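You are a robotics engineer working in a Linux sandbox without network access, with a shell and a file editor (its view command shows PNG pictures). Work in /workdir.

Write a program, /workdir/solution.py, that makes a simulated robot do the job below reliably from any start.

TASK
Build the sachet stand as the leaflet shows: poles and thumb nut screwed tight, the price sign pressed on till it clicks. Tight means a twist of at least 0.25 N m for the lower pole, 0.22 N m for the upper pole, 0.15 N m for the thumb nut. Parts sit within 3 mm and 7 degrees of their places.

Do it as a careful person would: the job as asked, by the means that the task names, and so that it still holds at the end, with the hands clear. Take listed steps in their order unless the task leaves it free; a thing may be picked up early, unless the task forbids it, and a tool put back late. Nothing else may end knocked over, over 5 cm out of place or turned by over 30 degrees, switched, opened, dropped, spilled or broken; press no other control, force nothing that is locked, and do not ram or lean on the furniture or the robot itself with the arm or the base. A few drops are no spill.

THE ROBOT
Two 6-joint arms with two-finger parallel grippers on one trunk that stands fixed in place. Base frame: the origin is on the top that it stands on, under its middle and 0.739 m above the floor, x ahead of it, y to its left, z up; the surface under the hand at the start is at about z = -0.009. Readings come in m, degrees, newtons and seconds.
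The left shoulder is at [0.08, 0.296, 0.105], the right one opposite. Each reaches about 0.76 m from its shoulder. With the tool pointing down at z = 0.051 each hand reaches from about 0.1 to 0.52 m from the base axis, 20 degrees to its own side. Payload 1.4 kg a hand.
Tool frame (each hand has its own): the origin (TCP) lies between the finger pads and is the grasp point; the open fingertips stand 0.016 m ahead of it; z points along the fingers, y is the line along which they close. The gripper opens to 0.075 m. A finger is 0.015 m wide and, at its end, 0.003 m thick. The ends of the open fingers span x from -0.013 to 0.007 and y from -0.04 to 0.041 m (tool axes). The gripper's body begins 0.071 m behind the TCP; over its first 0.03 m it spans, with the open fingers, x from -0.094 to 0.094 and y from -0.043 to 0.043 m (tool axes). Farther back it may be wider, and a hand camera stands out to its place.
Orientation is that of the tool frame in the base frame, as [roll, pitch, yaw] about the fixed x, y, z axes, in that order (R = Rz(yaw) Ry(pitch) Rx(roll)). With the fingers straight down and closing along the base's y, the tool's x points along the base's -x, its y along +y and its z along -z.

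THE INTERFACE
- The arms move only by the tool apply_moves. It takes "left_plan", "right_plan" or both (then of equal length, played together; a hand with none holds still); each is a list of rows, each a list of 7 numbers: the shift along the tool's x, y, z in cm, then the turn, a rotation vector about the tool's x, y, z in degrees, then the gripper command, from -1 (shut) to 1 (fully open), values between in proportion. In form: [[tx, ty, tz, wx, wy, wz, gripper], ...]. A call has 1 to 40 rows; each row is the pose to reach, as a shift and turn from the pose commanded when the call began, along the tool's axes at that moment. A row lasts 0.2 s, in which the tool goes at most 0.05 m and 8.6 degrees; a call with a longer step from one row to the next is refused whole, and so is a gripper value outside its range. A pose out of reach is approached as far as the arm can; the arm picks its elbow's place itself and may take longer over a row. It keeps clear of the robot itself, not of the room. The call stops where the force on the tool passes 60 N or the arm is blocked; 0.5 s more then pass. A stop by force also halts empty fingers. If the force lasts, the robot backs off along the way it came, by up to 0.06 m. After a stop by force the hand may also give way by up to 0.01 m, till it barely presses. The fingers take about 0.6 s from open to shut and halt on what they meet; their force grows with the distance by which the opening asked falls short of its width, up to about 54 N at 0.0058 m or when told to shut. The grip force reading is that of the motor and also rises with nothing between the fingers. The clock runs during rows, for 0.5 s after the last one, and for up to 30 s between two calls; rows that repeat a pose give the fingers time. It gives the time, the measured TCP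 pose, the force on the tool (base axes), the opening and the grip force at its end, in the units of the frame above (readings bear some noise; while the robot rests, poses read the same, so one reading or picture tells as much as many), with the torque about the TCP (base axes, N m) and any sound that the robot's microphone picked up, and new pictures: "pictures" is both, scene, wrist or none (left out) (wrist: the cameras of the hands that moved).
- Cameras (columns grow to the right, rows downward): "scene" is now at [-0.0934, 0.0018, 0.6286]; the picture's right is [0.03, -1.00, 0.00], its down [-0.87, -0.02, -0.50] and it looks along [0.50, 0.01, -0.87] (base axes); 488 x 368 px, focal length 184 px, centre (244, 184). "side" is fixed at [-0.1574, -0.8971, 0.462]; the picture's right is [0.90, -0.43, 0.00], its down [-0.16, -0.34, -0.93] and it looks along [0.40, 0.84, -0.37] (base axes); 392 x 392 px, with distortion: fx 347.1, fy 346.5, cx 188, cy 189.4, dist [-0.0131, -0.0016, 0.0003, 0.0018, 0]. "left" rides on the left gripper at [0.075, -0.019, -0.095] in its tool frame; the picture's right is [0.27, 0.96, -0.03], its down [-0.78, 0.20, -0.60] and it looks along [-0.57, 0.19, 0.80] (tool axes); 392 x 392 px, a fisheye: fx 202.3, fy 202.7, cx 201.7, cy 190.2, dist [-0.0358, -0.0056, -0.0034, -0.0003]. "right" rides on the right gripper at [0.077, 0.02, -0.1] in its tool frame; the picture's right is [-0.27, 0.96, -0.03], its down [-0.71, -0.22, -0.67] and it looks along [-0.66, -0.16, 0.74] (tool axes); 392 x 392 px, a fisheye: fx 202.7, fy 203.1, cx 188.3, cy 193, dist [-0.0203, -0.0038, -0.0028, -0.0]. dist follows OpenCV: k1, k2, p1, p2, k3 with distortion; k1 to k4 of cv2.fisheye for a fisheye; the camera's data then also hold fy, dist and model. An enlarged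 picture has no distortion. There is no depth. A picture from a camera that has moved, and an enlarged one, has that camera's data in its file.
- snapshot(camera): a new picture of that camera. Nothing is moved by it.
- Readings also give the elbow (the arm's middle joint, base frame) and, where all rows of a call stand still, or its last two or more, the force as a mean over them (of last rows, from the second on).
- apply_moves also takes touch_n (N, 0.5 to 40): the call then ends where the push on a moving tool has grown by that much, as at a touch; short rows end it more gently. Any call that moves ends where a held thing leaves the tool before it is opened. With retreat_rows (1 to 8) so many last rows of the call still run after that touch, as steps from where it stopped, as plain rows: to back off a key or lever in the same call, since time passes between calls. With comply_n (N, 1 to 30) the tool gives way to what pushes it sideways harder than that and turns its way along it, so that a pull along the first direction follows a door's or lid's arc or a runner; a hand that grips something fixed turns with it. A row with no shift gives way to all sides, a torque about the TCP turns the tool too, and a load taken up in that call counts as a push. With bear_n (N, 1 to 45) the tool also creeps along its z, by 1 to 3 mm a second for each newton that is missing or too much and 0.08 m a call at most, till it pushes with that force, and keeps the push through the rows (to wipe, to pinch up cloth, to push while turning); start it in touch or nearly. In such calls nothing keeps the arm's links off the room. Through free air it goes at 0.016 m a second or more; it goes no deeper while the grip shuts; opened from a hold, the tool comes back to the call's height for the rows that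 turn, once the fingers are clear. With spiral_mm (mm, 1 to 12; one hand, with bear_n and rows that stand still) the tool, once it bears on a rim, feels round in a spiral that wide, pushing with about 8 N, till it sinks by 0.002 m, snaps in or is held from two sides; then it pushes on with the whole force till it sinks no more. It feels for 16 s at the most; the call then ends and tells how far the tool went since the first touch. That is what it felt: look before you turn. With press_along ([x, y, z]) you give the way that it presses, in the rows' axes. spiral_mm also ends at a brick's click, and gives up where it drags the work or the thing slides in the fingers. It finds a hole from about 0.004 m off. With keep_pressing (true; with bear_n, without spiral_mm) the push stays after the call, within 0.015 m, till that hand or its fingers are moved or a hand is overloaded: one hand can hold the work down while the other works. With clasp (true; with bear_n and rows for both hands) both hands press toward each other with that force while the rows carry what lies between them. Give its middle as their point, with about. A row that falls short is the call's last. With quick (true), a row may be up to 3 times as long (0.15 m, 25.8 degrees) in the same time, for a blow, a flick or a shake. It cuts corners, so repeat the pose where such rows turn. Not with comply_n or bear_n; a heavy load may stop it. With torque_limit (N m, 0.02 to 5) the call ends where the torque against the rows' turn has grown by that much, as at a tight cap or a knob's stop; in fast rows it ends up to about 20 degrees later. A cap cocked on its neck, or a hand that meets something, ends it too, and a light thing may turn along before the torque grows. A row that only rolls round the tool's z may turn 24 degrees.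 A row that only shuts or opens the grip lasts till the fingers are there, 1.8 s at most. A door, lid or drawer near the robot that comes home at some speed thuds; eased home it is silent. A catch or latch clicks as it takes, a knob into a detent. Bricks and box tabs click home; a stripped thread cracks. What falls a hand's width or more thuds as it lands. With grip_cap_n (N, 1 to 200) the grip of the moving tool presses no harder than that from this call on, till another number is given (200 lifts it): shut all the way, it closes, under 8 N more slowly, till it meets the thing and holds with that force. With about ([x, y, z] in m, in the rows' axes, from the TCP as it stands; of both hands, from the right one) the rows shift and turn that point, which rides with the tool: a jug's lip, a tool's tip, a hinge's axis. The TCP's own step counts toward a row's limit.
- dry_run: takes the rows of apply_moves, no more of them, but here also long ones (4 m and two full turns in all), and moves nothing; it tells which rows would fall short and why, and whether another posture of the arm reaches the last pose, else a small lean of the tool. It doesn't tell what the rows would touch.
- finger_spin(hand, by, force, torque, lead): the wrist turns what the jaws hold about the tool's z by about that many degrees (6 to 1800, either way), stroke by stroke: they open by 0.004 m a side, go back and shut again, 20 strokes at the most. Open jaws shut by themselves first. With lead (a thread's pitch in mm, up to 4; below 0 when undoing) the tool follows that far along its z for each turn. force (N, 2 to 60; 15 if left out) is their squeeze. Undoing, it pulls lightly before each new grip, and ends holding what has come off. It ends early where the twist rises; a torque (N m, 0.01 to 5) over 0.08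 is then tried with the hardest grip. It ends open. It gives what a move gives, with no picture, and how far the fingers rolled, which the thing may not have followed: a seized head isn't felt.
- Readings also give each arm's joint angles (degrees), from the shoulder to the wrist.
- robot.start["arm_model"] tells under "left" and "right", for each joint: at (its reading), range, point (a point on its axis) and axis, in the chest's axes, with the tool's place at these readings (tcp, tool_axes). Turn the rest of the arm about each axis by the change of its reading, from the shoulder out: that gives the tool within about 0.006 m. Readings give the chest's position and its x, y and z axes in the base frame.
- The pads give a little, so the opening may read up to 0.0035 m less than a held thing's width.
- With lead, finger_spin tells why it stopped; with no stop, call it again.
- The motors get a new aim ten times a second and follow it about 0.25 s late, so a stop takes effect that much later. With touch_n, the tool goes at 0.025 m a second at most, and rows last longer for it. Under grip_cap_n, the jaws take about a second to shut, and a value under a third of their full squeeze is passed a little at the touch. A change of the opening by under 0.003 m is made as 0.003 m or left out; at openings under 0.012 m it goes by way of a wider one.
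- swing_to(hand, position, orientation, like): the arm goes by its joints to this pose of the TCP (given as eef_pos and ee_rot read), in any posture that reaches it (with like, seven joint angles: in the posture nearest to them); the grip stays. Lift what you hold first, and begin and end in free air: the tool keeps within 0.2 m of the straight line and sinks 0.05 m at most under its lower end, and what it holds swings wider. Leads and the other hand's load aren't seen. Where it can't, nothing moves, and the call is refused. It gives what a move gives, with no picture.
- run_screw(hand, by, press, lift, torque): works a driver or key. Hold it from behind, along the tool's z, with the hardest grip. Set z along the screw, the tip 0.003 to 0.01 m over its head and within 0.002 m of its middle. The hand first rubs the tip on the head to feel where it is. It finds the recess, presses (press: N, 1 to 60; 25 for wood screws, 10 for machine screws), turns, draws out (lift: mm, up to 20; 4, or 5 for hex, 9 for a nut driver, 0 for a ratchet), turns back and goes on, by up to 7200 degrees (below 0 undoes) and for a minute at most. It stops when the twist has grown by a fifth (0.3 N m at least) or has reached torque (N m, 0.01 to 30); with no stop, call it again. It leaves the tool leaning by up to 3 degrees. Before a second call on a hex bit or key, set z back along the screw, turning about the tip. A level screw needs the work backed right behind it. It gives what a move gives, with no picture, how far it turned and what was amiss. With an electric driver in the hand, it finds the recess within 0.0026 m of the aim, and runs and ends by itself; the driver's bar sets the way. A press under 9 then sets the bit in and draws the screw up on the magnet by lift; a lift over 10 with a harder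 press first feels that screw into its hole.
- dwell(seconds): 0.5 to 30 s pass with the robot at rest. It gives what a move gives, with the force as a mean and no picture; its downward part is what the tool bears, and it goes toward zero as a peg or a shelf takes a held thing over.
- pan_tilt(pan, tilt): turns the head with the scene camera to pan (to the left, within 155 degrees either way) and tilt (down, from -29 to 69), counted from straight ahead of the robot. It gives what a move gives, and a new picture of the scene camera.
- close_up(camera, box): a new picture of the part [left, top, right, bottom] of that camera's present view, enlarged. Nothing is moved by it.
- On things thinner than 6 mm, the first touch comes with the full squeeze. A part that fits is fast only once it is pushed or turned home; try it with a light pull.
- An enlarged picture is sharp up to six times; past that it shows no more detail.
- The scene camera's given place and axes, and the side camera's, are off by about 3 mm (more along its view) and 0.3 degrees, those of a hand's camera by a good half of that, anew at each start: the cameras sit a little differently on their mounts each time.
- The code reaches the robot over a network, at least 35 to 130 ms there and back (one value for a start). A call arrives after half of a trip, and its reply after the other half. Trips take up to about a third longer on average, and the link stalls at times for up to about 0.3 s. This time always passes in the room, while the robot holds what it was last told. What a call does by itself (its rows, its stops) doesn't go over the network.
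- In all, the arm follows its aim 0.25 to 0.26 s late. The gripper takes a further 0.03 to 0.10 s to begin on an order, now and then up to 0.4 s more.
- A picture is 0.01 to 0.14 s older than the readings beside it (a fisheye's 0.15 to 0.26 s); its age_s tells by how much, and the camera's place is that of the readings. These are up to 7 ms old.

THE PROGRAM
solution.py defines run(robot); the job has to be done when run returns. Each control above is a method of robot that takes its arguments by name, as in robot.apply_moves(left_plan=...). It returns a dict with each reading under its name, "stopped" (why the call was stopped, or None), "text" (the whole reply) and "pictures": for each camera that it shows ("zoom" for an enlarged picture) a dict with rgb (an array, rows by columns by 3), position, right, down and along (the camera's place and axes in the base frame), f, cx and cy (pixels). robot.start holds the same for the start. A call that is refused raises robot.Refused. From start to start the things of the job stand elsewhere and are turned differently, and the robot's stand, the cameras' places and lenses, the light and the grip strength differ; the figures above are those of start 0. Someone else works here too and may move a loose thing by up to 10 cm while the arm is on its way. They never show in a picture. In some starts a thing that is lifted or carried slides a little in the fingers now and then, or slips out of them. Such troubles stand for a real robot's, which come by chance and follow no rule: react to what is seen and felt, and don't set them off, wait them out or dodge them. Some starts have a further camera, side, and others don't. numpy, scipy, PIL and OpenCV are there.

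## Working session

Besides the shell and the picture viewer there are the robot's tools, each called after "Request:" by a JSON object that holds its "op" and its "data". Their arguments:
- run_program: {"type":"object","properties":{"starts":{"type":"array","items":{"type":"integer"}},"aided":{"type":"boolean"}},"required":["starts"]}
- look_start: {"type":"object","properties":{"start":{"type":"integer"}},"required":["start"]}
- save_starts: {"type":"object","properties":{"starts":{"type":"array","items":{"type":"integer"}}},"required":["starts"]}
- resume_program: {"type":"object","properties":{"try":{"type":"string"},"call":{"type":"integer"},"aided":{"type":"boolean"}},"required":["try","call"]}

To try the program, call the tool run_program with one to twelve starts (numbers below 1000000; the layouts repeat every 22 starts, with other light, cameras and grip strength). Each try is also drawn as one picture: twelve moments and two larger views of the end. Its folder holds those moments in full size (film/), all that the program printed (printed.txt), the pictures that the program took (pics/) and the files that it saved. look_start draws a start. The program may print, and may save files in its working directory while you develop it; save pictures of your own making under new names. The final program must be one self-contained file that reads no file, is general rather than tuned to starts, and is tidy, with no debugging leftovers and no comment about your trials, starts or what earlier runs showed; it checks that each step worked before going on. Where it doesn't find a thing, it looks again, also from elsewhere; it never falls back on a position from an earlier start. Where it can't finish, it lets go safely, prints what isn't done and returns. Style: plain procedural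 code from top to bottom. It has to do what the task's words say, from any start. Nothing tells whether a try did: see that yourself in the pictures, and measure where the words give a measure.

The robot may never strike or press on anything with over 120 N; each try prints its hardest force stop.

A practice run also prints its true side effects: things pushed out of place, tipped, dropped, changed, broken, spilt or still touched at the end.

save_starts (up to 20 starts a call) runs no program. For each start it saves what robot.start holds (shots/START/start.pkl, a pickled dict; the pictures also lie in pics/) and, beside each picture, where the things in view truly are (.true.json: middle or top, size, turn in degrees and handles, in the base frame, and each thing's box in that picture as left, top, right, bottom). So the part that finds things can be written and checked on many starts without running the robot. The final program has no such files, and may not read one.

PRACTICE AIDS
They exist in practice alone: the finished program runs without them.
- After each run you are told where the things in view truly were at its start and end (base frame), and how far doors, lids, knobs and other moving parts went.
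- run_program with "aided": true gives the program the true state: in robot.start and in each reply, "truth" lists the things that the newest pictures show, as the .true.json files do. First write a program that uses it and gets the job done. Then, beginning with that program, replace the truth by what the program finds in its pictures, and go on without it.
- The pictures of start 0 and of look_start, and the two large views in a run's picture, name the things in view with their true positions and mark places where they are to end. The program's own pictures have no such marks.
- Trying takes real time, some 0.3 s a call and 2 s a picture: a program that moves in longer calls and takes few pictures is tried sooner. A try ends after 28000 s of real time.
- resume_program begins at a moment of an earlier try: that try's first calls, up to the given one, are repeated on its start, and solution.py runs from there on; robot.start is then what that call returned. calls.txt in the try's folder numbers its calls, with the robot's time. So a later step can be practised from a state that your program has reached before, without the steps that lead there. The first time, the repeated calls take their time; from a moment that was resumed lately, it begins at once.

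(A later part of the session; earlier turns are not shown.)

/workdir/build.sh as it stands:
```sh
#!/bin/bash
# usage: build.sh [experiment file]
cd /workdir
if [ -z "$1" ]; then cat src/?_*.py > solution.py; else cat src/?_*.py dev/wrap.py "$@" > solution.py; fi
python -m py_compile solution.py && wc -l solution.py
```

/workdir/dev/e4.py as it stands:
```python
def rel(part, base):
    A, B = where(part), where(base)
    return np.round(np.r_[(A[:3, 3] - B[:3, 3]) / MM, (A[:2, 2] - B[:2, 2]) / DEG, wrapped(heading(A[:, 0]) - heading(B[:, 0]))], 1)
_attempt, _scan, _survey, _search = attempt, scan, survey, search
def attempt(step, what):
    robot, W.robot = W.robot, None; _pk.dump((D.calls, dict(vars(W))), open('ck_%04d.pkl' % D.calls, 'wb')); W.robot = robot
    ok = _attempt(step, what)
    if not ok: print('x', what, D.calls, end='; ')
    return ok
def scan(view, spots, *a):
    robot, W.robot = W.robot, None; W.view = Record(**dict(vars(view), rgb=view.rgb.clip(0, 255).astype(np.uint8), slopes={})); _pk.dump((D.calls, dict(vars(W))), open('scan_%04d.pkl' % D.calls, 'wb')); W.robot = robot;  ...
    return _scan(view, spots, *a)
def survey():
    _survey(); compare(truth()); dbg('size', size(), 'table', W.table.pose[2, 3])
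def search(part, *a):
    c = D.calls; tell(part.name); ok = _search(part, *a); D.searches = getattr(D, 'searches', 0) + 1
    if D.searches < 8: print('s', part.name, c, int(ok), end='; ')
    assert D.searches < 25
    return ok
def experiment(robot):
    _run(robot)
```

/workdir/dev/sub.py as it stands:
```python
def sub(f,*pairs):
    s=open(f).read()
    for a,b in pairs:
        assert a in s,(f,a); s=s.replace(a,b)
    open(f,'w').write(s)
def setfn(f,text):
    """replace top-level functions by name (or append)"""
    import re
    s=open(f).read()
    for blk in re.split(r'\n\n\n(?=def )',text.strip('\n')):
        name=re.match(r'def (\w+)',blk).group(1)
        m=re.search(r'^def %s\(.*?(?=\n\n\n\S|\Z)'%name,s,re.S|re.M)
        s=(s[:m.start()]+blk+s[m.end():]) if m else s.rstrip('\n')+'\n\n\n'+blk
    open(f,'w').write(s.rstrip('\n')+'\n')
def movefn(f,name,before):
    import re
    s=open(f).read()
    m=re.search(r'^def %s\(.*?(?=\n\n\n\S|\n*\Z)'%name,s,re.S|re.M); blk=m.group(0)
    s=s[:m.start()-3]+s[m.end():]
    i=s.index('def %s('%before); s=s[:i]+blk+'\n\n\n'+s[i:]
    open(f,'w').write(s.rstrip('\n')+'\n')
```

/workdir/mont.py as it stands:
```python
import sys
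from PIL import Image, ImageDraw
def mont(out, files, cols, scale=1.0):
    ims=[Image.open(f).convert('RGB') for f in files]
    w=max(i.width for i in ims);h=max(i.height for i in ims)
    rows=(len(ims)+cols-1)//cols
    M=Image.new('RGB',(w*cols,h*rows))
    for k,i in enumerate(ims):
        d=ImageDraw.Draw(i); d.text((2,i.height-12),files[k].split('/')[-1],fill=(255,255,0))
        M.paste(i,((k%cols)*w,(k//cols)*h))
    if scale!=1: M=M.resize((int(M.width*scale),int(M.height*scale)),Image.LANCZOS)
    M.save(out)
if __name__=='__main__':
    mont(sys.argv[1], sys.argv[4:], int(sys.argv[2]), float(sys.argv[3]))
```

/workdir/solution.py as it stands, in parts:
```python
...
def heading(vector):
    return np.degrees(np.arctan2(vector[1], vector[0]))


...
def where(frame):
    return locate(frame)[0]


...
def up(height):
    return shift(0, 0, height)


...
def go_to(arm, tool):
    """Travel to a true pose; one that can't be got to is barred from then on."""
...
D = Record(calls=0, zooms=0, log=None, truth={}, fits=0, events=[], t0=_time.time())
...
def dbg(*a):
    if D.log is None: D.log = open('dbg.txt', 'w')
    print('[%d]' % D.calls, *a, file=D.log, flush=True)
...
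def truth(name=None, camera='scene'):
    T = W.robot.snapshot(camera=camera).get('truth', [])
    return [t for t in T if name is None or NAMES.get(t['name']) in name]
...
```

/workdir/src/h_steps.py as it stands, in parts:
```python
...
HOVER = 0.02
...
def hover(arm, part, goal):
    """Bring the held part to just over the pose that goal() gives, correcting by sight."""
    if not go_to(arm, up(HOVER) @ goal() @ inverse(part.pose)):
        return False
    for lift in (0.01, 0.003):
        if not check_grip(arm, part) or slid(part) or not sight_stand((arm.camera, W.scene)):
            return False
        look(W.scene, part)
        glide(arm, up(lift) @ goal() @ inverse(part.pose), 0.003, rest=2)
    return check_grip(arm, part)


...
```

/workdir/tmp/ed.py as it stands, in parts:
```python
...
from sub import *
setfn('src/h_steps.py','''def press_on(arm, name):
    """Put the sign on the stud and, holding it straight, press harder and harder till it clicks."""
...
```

```bash
cd /workdir && ./dv 023_start68 0 175 'foot|EDGE collar 3|EDGE collar 42 0|STEP|PLAN' 150; cat src/g_find.py
```

```text
[11] fit scene foot sup .42 sh 1.00 sur 6 mm [1. -1.9 .5] deg [-0. -0. -.1]
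[11] fit scene foot sup .11 sh 1.00 sur 27 mm [4.2 13.8 -7.8] deg [-.1 -0. .4]
[11] fit scene foot None
[11] fit scene foot sup .09 sh 1.00 sur 13 mm [-2.4 -10.7 4.3] deg [.1 -0. -.4]
[11] fit scene foot None
[11] fit scene foot sup .08 sh 1.00 sur 22 mm [8.7 -9.6 1.] deg [-.1 -0. -.4]
[11] fit scene foot None
[11] fit scene foot sup .11 sh 1.00 sur 4 mm [-3.5 -1.9 2.7] deg [0. -.1 -.2]
[11] fit scene foot None
[11] fit scene foot sup .09 sh 1.00 sur 18 mm [.5 7.8 -5.6] deg [.1 0. -.1]
[11] fit scene foot sup .08 sh 1.00 sur 16 mm [8.8 6.6 -7.2] deg [-.1 .2 .3]
[11] fit scene foot None
[11] fit scene foot sup .55 sh 1.00 sur 21 mm [-.2 -.3 .2] deg [-0. .2 .3]
[11] OPTION foot .55 [.35 .05 -0.] 0 [0. 0. 1.] False True
[88] CMP foot [-18.9 .8 21.2] yaw -0/-172 tilt 0
[88] PLAN collar 5.0 left -.98 False
[105] fit left foot sup .87 sh .10 sur 8 mm [2.6 4. 3.4] deg [-.1 -8.4 7.6]
[106] fit scene foot sup .31 sh .53 sur 7 mm [1.4 -2.8 3.1] deg [.2 7.7 13.3]
[113] EDGE collar 42 0 [-.3 .2 42.7 0. .1 18.6] 42.566650652302094
[134] STEP collar False
[136] fit scene foot sup .35 sh .53 sur 2 mm [-1.1 -2.3 5.1] deg [.3 -7.6 -13.2]
[139] fit left foot sup .61 sh .44 sur 2 mm [1.4 0. 1.6] deg [.1 -7.9 7.5]
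[140] fit scene foot sup .41 sh .52 sur 0 mm [.2 .2 -.1] deg [0. .1 .2]
[147] EDGE collar 42 0 [.5 -0. 35.6 -.2 0. 18.9] 35.48538306598587
[148] EDGE collar 32 0 [-.3 -.5 24.8 .1 .2 19.] 24.776753820875456
[154] fit left foot sup .53 sh 1.00 sur 4 mm [.6 1.6 -1.4] deg [-1. 10.9 -9.6]
[156] fit scene foot sup .35 sh .54 sur 12 mm [3.4 1.5 -2.] deg [-.1 1.7 2.2]
[157] STEP collar True
[159] PLAN lower pole 5.0 left -.5 [.19 -.03 -0. 1.]


# ---------------------------------------------------------------- finding

CELL = 0.0025
PLAN = np.stack(np.meshgrid(np.arange(-0.06, 0.72, CELL), np.arange(-0.78, 0.84, CELL), 0, indexing="ij"), -1)[:, :, 0]
FOOT_PLATE = kind("steel", [disc(69.5, 17.5, 18)])
SIGN_BASE = kind("red", KINDS["sign"].solids, [ring(4, 33)])
SURE = {"steel": 0.5, "white": 0.5, "blue": 0.48}
FRESH, AWRY = spread((3, 3, 0.2), (0.1, 0.1, 8)), spread(4, (10, 10, 8))


def panorama():
    """The head's view of the table, joined from enlarged pictures."""
    height, width = W.scene.lens["rgb"].shape[:2]
    boxes = [np.array([x, y, x + 0.25, y + 0.25]) * [width, height, width, height] for x in (0.02, 0.257, 0.494, 0.73) for y in (0.29, 0.53)]
    tiles = [W.robot.close_up(camera="scene", box=box.astype(int).tolist())["pictures"]["zoom"] for box in boxes]
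    whole = dict(tiles[0], rgb=np.zeros((int(1.94 * height), int(3.8 * width), 3), np.uint8))
    for tile in tiles:
        k = whole["f"] / tile["f"]
        fitting = np.array([[k, 0, whole["cx"] - k * tile["cx"]], [0, k, whole["cy"] - k * tile["cy"]]])
        cv2.warpAffine(tile["rgb"], fitting, whole["rgb"].shape[1::-1], whole["rgb"], borderMode=cv2.BORDER_TRANSPARENT)
    return developed(W.scene, whole)


def from_above(view):
    """The picture laid on the table's plan, with x along its rows; NaN where it doesn't reach."""
    pixels = pixels_of(view, carry(relation(W.table, view.camera)[0], PLAN.reshape(-1, 3)))
    return cv2.remap(cv2.GaussianBlur(view.rgb, (0, 0), 1), pixels.reshape(len(PLAN), -1, 2).astype(np.float32), None,
                     cv2.INTER_LINEAR, borderValue=(np.nan,) * 3)


def straight_edge(plan, facing, length, xs, ys):
    """The pose, within these bounds, of the best edge of this length beyond which it gets brighter, and its score (-1 to 1)."""
    level, best = np.log(plan.mean(2) + 25), []
    inside = (PLAN[..., :2] > [xs[0], ys[0]]).all(2) & (PLAN[..., :2] < [xs[1], ys[1]]).all(2)
    for angle in facing + np.arange(-25, 25.1, 0.7):
        across, along = turn("z", angle)[:2, :2].T
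        rise = (across[0] * cv2.Sobel(level, -1, 0, 1, ksize=5) + across[1] * cv2.Sobel(level, -1, 1, 0, ksize=5)) / 128
        line = np.zeros((2 * int(length / CELL / 2) + 1,) * 2, np.float32)
        cv2.line(line, *[tuple(np.round(len(line) // 2 * (1 + way * along[::-1])).astype(int).tolist()) for way in (-1, 1)], 1)
        score = np.where(inside, cv2.filter2D(np.nan_to_num(np.clip(rise / 0.02 - 1, -1, 1)), -1, line / line.sum()), -1)
        best.append((shift(*PLAN.reshape(-1, 3)[score.argmax()]) @ turn("z", angle), score.max()))
    return max(best, key=lambda edge: edge[1])


def map_room(view):
    """Find the side wall and the leaflets, which lean back from their lower edges."""
    plan = from_above(view)
    wall, score = straight_edge(plan, 90, 0.4, (0.3, 0.5), (0.3, 0.82))
    W.scenery = [(wall, block((8, 60), (-900, 900), (-50, 1200)))] * int(score > -0.3)
    dbg('WALL', score, wall[:2, 3], heading(wall[:, 0]))
    left = 0.45
    for _ in range(2):
        edge, score = straight_edge(plan, 0, 0.4, (0.3, 0.6), (left - 0.65, left))
        dbg('LEAFLET', score, edge[:2, 3], heading(edge[:, 0]))
        W.scenery += [(edge @ turn("y", 35), block((-3, 150), (-212, 212), (0, 320)))] * int(score > 0.2)
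        left = edge[1, 3] - 0.45
    W.scenery += [(arm.nominal, block((-38, 38), (-102, 102), (0, 25))) for arm in W.arms]


def hidden(camera, points, pose=None):
    """Whether the robot or a known thing stands between the camera, here or at a pose, and each of these points of the table."""
    eye = inverse(where(camera) if pose is None else pose)
    rays, depth = carry(eye @ where(W.table), points), np.ones(len(points))
    for T, solids, _ in blockers(camera, None) + [(where(W.table) @ T, [body], False) for T, body, *_ in W.scenery + MAST[:1]]:
        for body in solids:
            depth = np.minimum(depth, entry_depth(body.planes @ inverse(eye @ T), rays))
    return depth < 1


def map_clutter(view):
    """Take whatever else is coloured or brighter than the table for a low obstacle."""
    plan = np.nan_to_num(from_above(view))
    grey = plan.mean(2).clip(0, 255).astype(np.uint8)
    busy = (grey > 1.3 * cv2.medianBlur(grey, 41) + 12) | (np.max([tint(plan, colour) for colour in PAINTS], axis=0) > 0.33)
    covered = hidden(W.scene, PLAN[1::3, 1::3].reshape(-1, 3)).reshape(len(PLAN[1::3]), -1)
    covered = cv2.dilate(cv2.resize(covered.astype(np.uint8), grey.shape[::-1]) | (grey == 0), np.ones((7, 7)))
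    outlines = cv2.findContours(cv2.dilate(busy.astype(np.uint8), np.ones((3, 3))), cv2.RETR_EXTERNAL, cv2.CHAIN_APPROX_NONE)[0]
    W.clutter = [(T, body) for T, body in W.clutter if hidden(W.scene, T[None, :3, 3])[0]]
    for line in outlines:
        (column, row), radius = cv2.minEnclosingCircle(line)
        if 2.2 < radius < 55 and cv2.contourArea(line) > 0.8 * radius ** 2 and covered[line[:, 0, 1], line[:, 0, 0]].mean() < 0.5:
            W.clutter.append((shift(*PLAN[round(row), round(column)]), disc(radius * CELL / MM, 0, 20, sides=8)))


def resting(part, rotation):
    """The pose in which a part, so turned, lies on the plane z = 0 with its middle over the origin."""
    corners = carry(scaled(rotation), np.vstack([body.corners for body in part.kind.bodies]))
    return shift(*-carry(scaled(rotation), part.kind.middle[None])[0, :2], -corners[:, 2].min()) @ rotation


def tipped(part, angle):
    """The rest of a part that has tipped over by this angle."""
    return resting(part, turn("y", abs(angle) / 40) @ turn("x", angle) if part.name == "hook" else turn("y", angle))


def on_plane(view, pixels, height):
    """The points at a height over the table that these pixels show."""
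    eye = relation(view.camera, W.table)[0]
    rays = rays_of(view, pixels) @ eye[:3, :3].T
    return eye[:3, 3] + rays * (height - eye[2, 3]) / rays[:, 2:]


def guesses(view, part, spots):
    """Scored poses near the spots where the part's outline lies on edges of the picture, for each way that it can rest."""
    shape, eye = FOOT_PLATE if part.name == "foot" else part.kind, relation(W.table, view.camera)[0]
    slope = slopes(view, shape.colour, 2) @ [1, 1j]
    grain = slope ** 2 / (np.abs(slope) ** 2 + (0.05 if shape.colour in HUES else 0.02) ** 2)
    long = part.name == "hook" or part.name.endswith("pole")
    rests = [(angle, tipped(part, angle)) for angle in {"foot": [0], "hook": [0, 90, -90]}.get(part.name, [0, 90])]
    for spot, seen in zip(spots, carry(eye, spots + [0, 0, 0.012])):
        pixel, reach = pixels_of(view, seen[None])[0], 0.024 * view.f / seen[2]
        (left, top), (right, bottom) = (np.maximum([pixel - reach, pixel + reach], 0) / 2).astype(int)
        near = grain[top:bottom, left:right]
        if near.size and (np.abs(near).mean() > 0.03 or part.name == "foot"):
            across = np.angle(near.sum()) / 2
            way = heading(np.subtract(*on_plane(view, np.array([pixel, pixel + [-np.sin(across), np.cos(across)]]), 0.012)))
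            for angle, rest in rests:
                for yaw in [0] if not angle and part.name != "hook" else [way, way + 180] if long else range(0, 180, 30):
                    pose = shift(*spot) @ turn("z", yaw) @ rest
                    edges = outline(view, shape, eye @ pose, [], 60)
                    if edges.share > 0.5:
                        moved, score = best_shift(view, edges, np.eye(2) * (reach / 3) ** 2)
                        middle = carry(scaled(pose), shape.middle[None])
                        step = on_plane(view, pixels_of(view, carry(eye, middle)) + moved, middle[0, 2]) - middle
                        yield score, shift(*step[0]) @ pose


def place_of(part, pose):
    return carry(scaled(pose), part.kind.middle[None])[0]


def is_open(view, part, places):
    """Whether the camera sees each of these places in front of the room and apart from the known parts that have this one's colour."""
    taken = [(relation(other, W.table)[0], body, size()) for other in W.parts for body in other.kind.bodies
             if other.found and hue_of(other.kind.colour) == hue_of(part.kind.colour)]
    rays = relation(view.camera, W.table)[0][:3, 3] - places
    points = places + np.arange(-0.02, 0.24, 0.005)[:, None, None] * rays / rays[:, 2:]
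    return np.r_[distance_to(taken, points), distance_to([(T, body, 1) for T, body in W.scenery], points[4:]) + 3 * MM].min(0) > 5 * MM


def times_refuted(pose, name):
    """How often a closer look has found no such part in this place."""
    return sum(norm(place_of(part, pose) - place) < 0.025 for part in W.parts if part.name == name for place in part.refuted)


def shows_marks(fit):
    return fit is not None and fit.edges.mark.any() and fit.weight[fit.edges.mark].mean() > 0.25


def lodged(view, part, pose, overlap=3 * MM):
    """The pose moved along the line of sight till the part rests on the table or on a known part, and its distance from such parts."""
    middle, corners = place_of(part, pose), carry(scaled(pose), part.kind.corners)
    ray = relation(view.camera, W.table)[0][:3, 3] - middle
    steps = (np.arange(20 if part.lost else 1) * 2 * MM - corners[:, 2].min())[:, None] * ray / ray[2]
    others = [(relation(other, W.table)[0], body, size()) for other in W.parts if other.found for body in other.kind.bodies]
    room = distance_to(others, np.r_[corners, (corners + middle) / 2, [middle]] + steps[:, None]).min(1)
    first = np.argmax(room > np.r_[-overlap, np.full(len(room) - 1, -1 * MM)])
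    return shift(*steps[first]) @ pose, room[first]


def is_coloured(view, fit):
    inside = ((fit.edges.pixels + fit.edges.pixels.mean(0)) / 2).astype(int)
    return max(np.median(tint(view.rgb[None, inside[:, 1], inside[:, 0]], colour)) for colour in PAINTS) > 0.35


def merit(fit):
    return fit.support * fit.share ** 0.3 if fit and fit.share > 0.45 else 0


def refined(view, part, pose):
    """A guess fitted to the picture. A part that has got lost and now touches another may lean on it."""
    eye, pose = relation(view.camera, W.table)[0], lodged(view, part, pose)[0]
    reset(part, W.table, pose, FRESH)
    fit = match(view, part, spread((2, 2, 0), (0, 0, 15)), 10) if part.name == "hub" else match(view, part, LYING, 2)
    if not merit(fit) or part.kind.colour not in HUES and is_coloured(view, fit):
        return Record(name=part.name, score=0, pose=pose, awry=False)
    spin = turn("z", heading((eye @ fit.pose @ inverse(pose))[:, 0]))
    pose, room = lodged(view, part, shift(*place_of(part, eye @ fit.pose)) @ spin @ shift(*-place_of(part, pose)) @ pose)
    awry = part.lost and room < 1.5 * MM
    if part.lost and room < 0.012:
        reset(part, W.table, pose, FRESH)
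        leaning = match(view, part, 1.5 * AWRY, 40)
        if merit(leaning) > merit(fit) + 0.05:
            tilted, room = lodged(view, part, eye @ leaning.pose, 8 * MM)
            if room < 4 * MM:
                fit, pose, awry = leaning, tilted, True
    score, upright = merit(fit) + 0.03 * pose[2, 2] + 0.05 * (part.name == "upper pole") - 0.05 * awry, pose[2, 2] > 0.7
    dbg('MARK', part.name, round(score, 2), pose[:3, 3], fit.edges.mark.any() and round(fit.weight[fit.edges.mark].mean(), 2), round(fit.weight[~fit.edges.mark].mean(), 2))
    if upright and part.name == "sign":
        pose = pose @ tipped(part, 180 * shows_marks(match(view, Record(**dict(vars(part), pose=pose, kind=SIGN_BASE)), LYING)))
    elif upright and part.name == "hub" and not shows_marks(fit):
        score, pose = fit.weight[~fit.edges.mark].mean() - 0.25, pose @ tipped(part, 180)
    elif upright and part.name == "collar" and not shows_marks(fit):
        score -= 0.3
    return Record(name=part.name, score=score, pose=pose, awry=awry)


def with_stud(view, foot, score, pose):
    """A guess at the foot's plate, checked against its stud as long as that is bare."""
    pose = pose @ turn("z", heading(foot.pose[:, 0]))
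    if len(stand()) == 1:
        reset(foot, W.table, pose, LYING)
        score = (score + merit(match(view, foot, LYING))) / 2
    return Record(name=foot.name, score=score, pose=pose, awry=False)


def sightings(view, part, spots):
    """The best of the guesses that differ from each other, each with its score and its pose on the table."""
    tried, ranked = [], sorted(guesses(view, part, spots), key=lambda guess: -guess[0])
    for score, pose in itertools.compress(ranked, ranked and is_open(view, part, np.array([place_of(part, pose) for _, pose in ranked]))):
        alike = [other for other in tried if norm(place_of(part, other) - place_of(part, pose)) < 0.02]
        if score > 0.2 and len(alike) < 6 and all(norm(gap(other, pose)[3:]) > 20 * DEG for other in alike):
            tried.append(pose)
            yield with_stud(view, part, score, pose) if part.name == "foot" else refined(view, part, pose)
            if len(tried) == (48 if part.name == "hook" else 12):
                return


def missing():
    return [part for part in W.parts if not part.found and part.parent is W.table]


def adopt(view, part, option):
    """Take a sighting for the part, if the picture bears it out. Only a plain one counts as sure without a closer look."""
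    reset(part, W.table, option.pose, AWRY if option.awry else FRESH)
    part.awry, part.play = option.awry, AWRY if option.awry else LYING
    part.found = any(other.parent is part for other in W.parts) or judge(view, part) is not False
    part.sure = option.pose[2, 2] > 0.99 and (part.kind.colour not in HUES or view.camera is W.scene and not part.lost)
    if part.found:
        W.clutter = [(T, body) for T, body in W.clutter if norm((T[:3, 3] - place_of(part, part.pose))[:2]) > body.half[0]]
    return part.found


def scan(view, spots, lenience=0.0):
    """Look for all missing parts at those of the spots that the picture shows. Returns which it shows, and the doubtful sightings."""
    pixels, doubtful = pixels_of(view, carry(relation(W.table, view.camera)[0], spots)), []
    for colours in HUES, ("white", "steel"), ("steel",):
        shown = ((pixels > 0) & (pixels < view.rgb.shape[1::-1])).all(1) & ~hidden(view.camera, spots + [0, 0, 0.02])
        sought = {part.name: part for part in missing() if part.kind.colour in colours}
        options = [option for part in sought.values() for option in sightings(view, part, spots[shown])]
        for option in options:
            option.score -= 0.08 * times_refuted(option.pose, option.name)
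        for option in sorted(options, key=lambda option: -option.score):
            part = next((part for part in missing() if part.name == option.name), None)
            if part and is_open(view, part, place_of(part, option.pose)[None])[0]:
                if option.score < SURE.get(part.kind.colour, 0.6) - lenience or not adopt(view, part, option):
                    doubtful.append((option.score, place_of(part, option.pose)))
                dbg('OPTION', part.name, round(option.score, 2), option.pose[:3, 3], round(heading(option.pose[:, 0])), option.pose[2, :3], option.awry, part.found)
    return shown, doubtful


def peek(spots, interest, axis=(0, 0, 0)):
    """A picture from a hand, placed so that it shows as many of the interesting spots as can be and looks square across the axis."""
    def worth(good, eyes):
        rays = eyes[..., :3, 3] - interest @ spots / interest.sum()
        return good @ interest / (1 + norm(rays, axis=-1) + (rays @ axis / 0.1) ** 2)

    options = []
    for arm in W.arms:
        for q, good in itertools.islice(zip(*viewpoints(arm, spots, worth, 0.17)), 20):
            eye = link_poses(arm.base.pose, q)[5] @ arm.camera.pose
            options.append((worth(good & ~hidden(arm.camera, spots + [0, 0, 0.01], eye), eye), arm, q, spots[good]))
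    for _, arm, q, places in sorted(options, key=lambda option: -option[0]):
        if len(places) and travel(arm, q):
            return close_up(arm.camera, carry(relation(W.table, arm.camera)[0], places), 0.02)
    return None


def stud_length(view, pose):
    """How many mm of something narrow stand out beyond the end of a pole's body that has this pose in the camera's axes."""
    side = np.cross(pose[:3, 2], pose[:3, 3])
    axis = carry(scaled(pose), np.outer(np.arange(74, 92, 0.5), [0, 0, MM]))
    points = axis[:, None] + np.outer(np.arange(-11, 11.1, 0.5), side / norm(side) * MM)
    pixels = pixels_of(view, points.reshape(-1, 3)).reshape(len(axis), -1, 2).astype(np.float32)
    texture = norm(cv2.remap(slopes(view, "grey", 2), pixels / 2, None, cv2.INTER_LINEAR), axis=2) + 0.002
    return np.log(texture[:, 13:-13].mean(1) / texture[:, np.r_[:9, -9:0]].mean(1) / 1.5).clip(0, 0.5).sum()


def examine(part):
    """Make sure from near by how a part lies: on which of its faces, and a pole which way round. False if it isn't there."""
    before = Record(pose=part.pose, awry=part.awry)
    spot = place_of(part, part.pose) * [1, 1, 0]
    view = peek(spot + ring(part.kind.radius + 0.01, 0.01, 8)[1:], np.ones(8), part.pose[:3, 2] * part.name.endswith("pole"))
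    if view and part.name.endswith("pole"):
        fit, flip = match(view, part, 2 * FRESH, 6), up(74 * MM * size()) @ turn("y", 180)
        dbg('STUD', fit and (stud_length(view, fit.pose), stud_length(view, fit.pose @ flip)))
        if fit and part.name == "lower pole" and stud_length(view, fit.pose @ flip) > stud_length(view, fit.pose):
            reset(part, W.table, part.pose @ flip, part.play)
        loosen(part, FRESH)
        if judge(view, part, draws=6) is False and not times_refuted(part.pose, part.name):
            return refute(part)
    elif view:
        part.found = False
        scan(view, spot[None], 0.1)
        if not part.found:
            reset(part, W.table, before.pose, FRESH)
    part.found = part.sure = True
    return True


def table_spots():
    spots = PLAN[::12, ::12].reshape(-1, 3)
    reach = np.min([norm(spots - arm.nominal[:3, 3], axis=1) for arm in W.arms], axis=0)
    return spots[(reach < 0.64) & (spots[:, 1] > -0.62) & (distance_to([(T, body, 1) for T, body in W.scenery] + MAST, spots + [0, 0, 0.01]) > 0)]


def search(part, rounds=9):
    """Look for a missing part from the head, and then from the hands where it is likely to be or the head can't see."""
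    dbg('SEARCH', part.name)
    spots = table_spots()
    prior = 1 + 4 * (norm((spots - where(part)[:3, 3])[:, :2], axis=1) < 0.13)
    interest = prior.astype(float)
    for count in range(rounds):
        for arm in W.arms * (count < 2):
            travel(arm, lookout(arm, count), 1)
        view = panorama()
        shown, doubtful = scan(view, spots, 0.02 * count)
        map_clutter(view)
        if part.found:
            return True
        interest = np.minimum(interest, np.where(shown, 0.05, 99) * prior)
        if count == 1:
            for score, place in doubtful:
                interest[norm(spots - place, axis=1).argmin()] += 60 * score ** 2
        view = count and peek(spots, interest)
        if view:
            interest[scan(view, spots, 0.02 * count)[0]] *= 0.02
    return part.found


def survey():
    """Raise the arms, find the room and the parts, and learn the arms' errors."""
    for arm in W.arms:
        stops = [arm.q, arm.q - [0, 20, 0, 0, 0, 0], lookout(arm, 0)]
        follow(arm, np.vstack([between(arm, a, b, 0.03, 5) for a, b in zip(stops, stops[1:])]))
    W.head.pose = lens_pose(order("pan_tilt", pan=3, tilt=60)["pictures"]["scene"])
    view = panorama()
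    map_room(view)
    scan(view, table_spots())
    map_clutter(view)
    for arm in W.arms:
        relax(arm)
    for arm in W.arms:
        calibrate(arm, 4)
        park(arm)
    map_room(view)
    for part in W.parts:
        if not part.found:
            search(part)
```

```bash
cd /workdir && shopt -s nullglob && python mont.py tmp/a.png 4 0.9 runs/023_start68/fit_010[0-7]*.jpg runs/023_start68/fit_01{38,39,40,41}*.jpg
```

```text
(no output)
```

View /workdir/tmp/a.png

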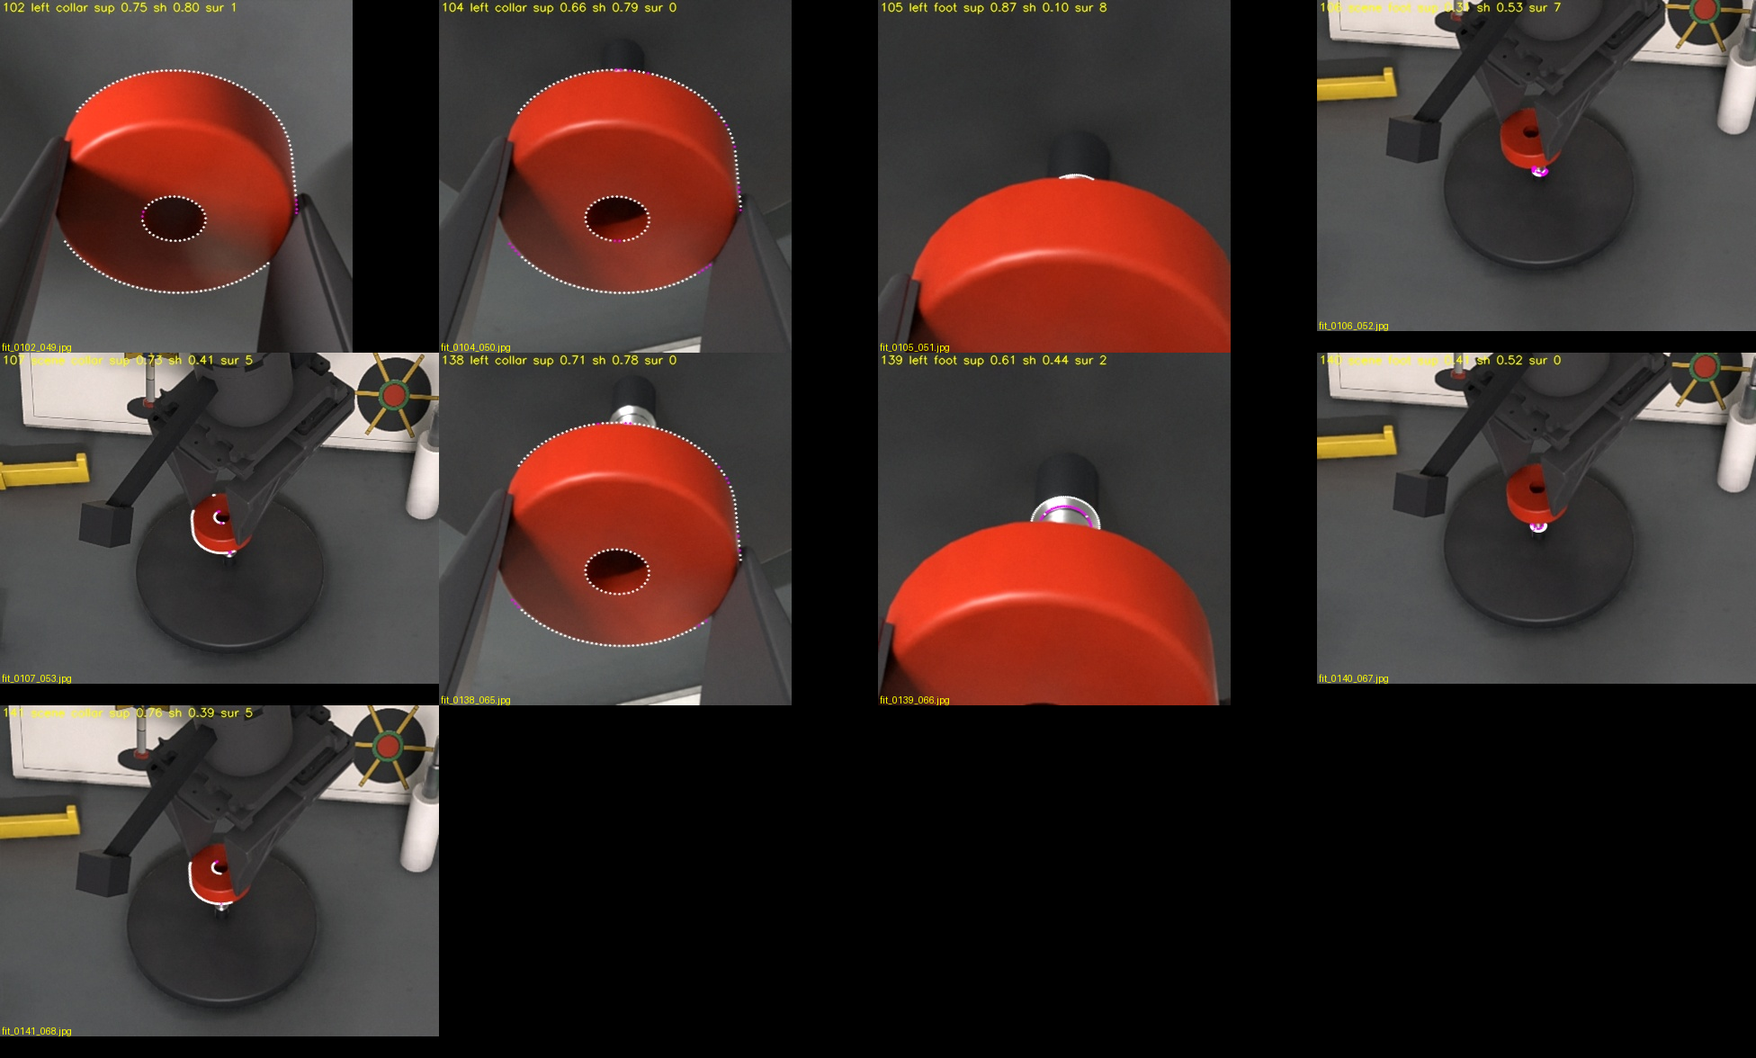

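```bash
cd /workdir && cat > tmp/p.py <<'EOF'
import sys; sys.path.insert(0,'dev')
from sub import *
f='src/h_steps.py'
sub(f,('''correcting by sight."""
    if not go_to(arm, up(HOVER) @ goal()''','''correcting by sight. From too near, the collar hides the stud."""
    if not go_to(arm, up(HOVER + 0.014 * (part.name == "collar")) @ goal()'''))
EOF
python tmp/p.py; cat > dev/e5.py <<'EOF'
_tighten, _twist = tighten, twist
def tighten(*a):
    D.watch = 8; twist(a[0])
    try: return _tighten(*a)
    finally: D.watch = 8; twist(a[0]); D.watch = 0
def twist(arm):
    v = _twist(arm)
    if getattr(D, 'watch', 0):
        if D.watch % 8 == 0:
            dbg('YAW', round(v, 2), 'tool', round(heading(where(arm)[:, 0]), 1), [(t['name'][:5], t['yaw']) for t in truth(('foot', 'lower pole', 'upper pole', 'nut'))])
        D.watch += 1
    return v
EOF
./build.sh dev/e4.py dev/e5.py && python -c "exec(open('solution.py').read())"
```

```text
2262 solution.py
```

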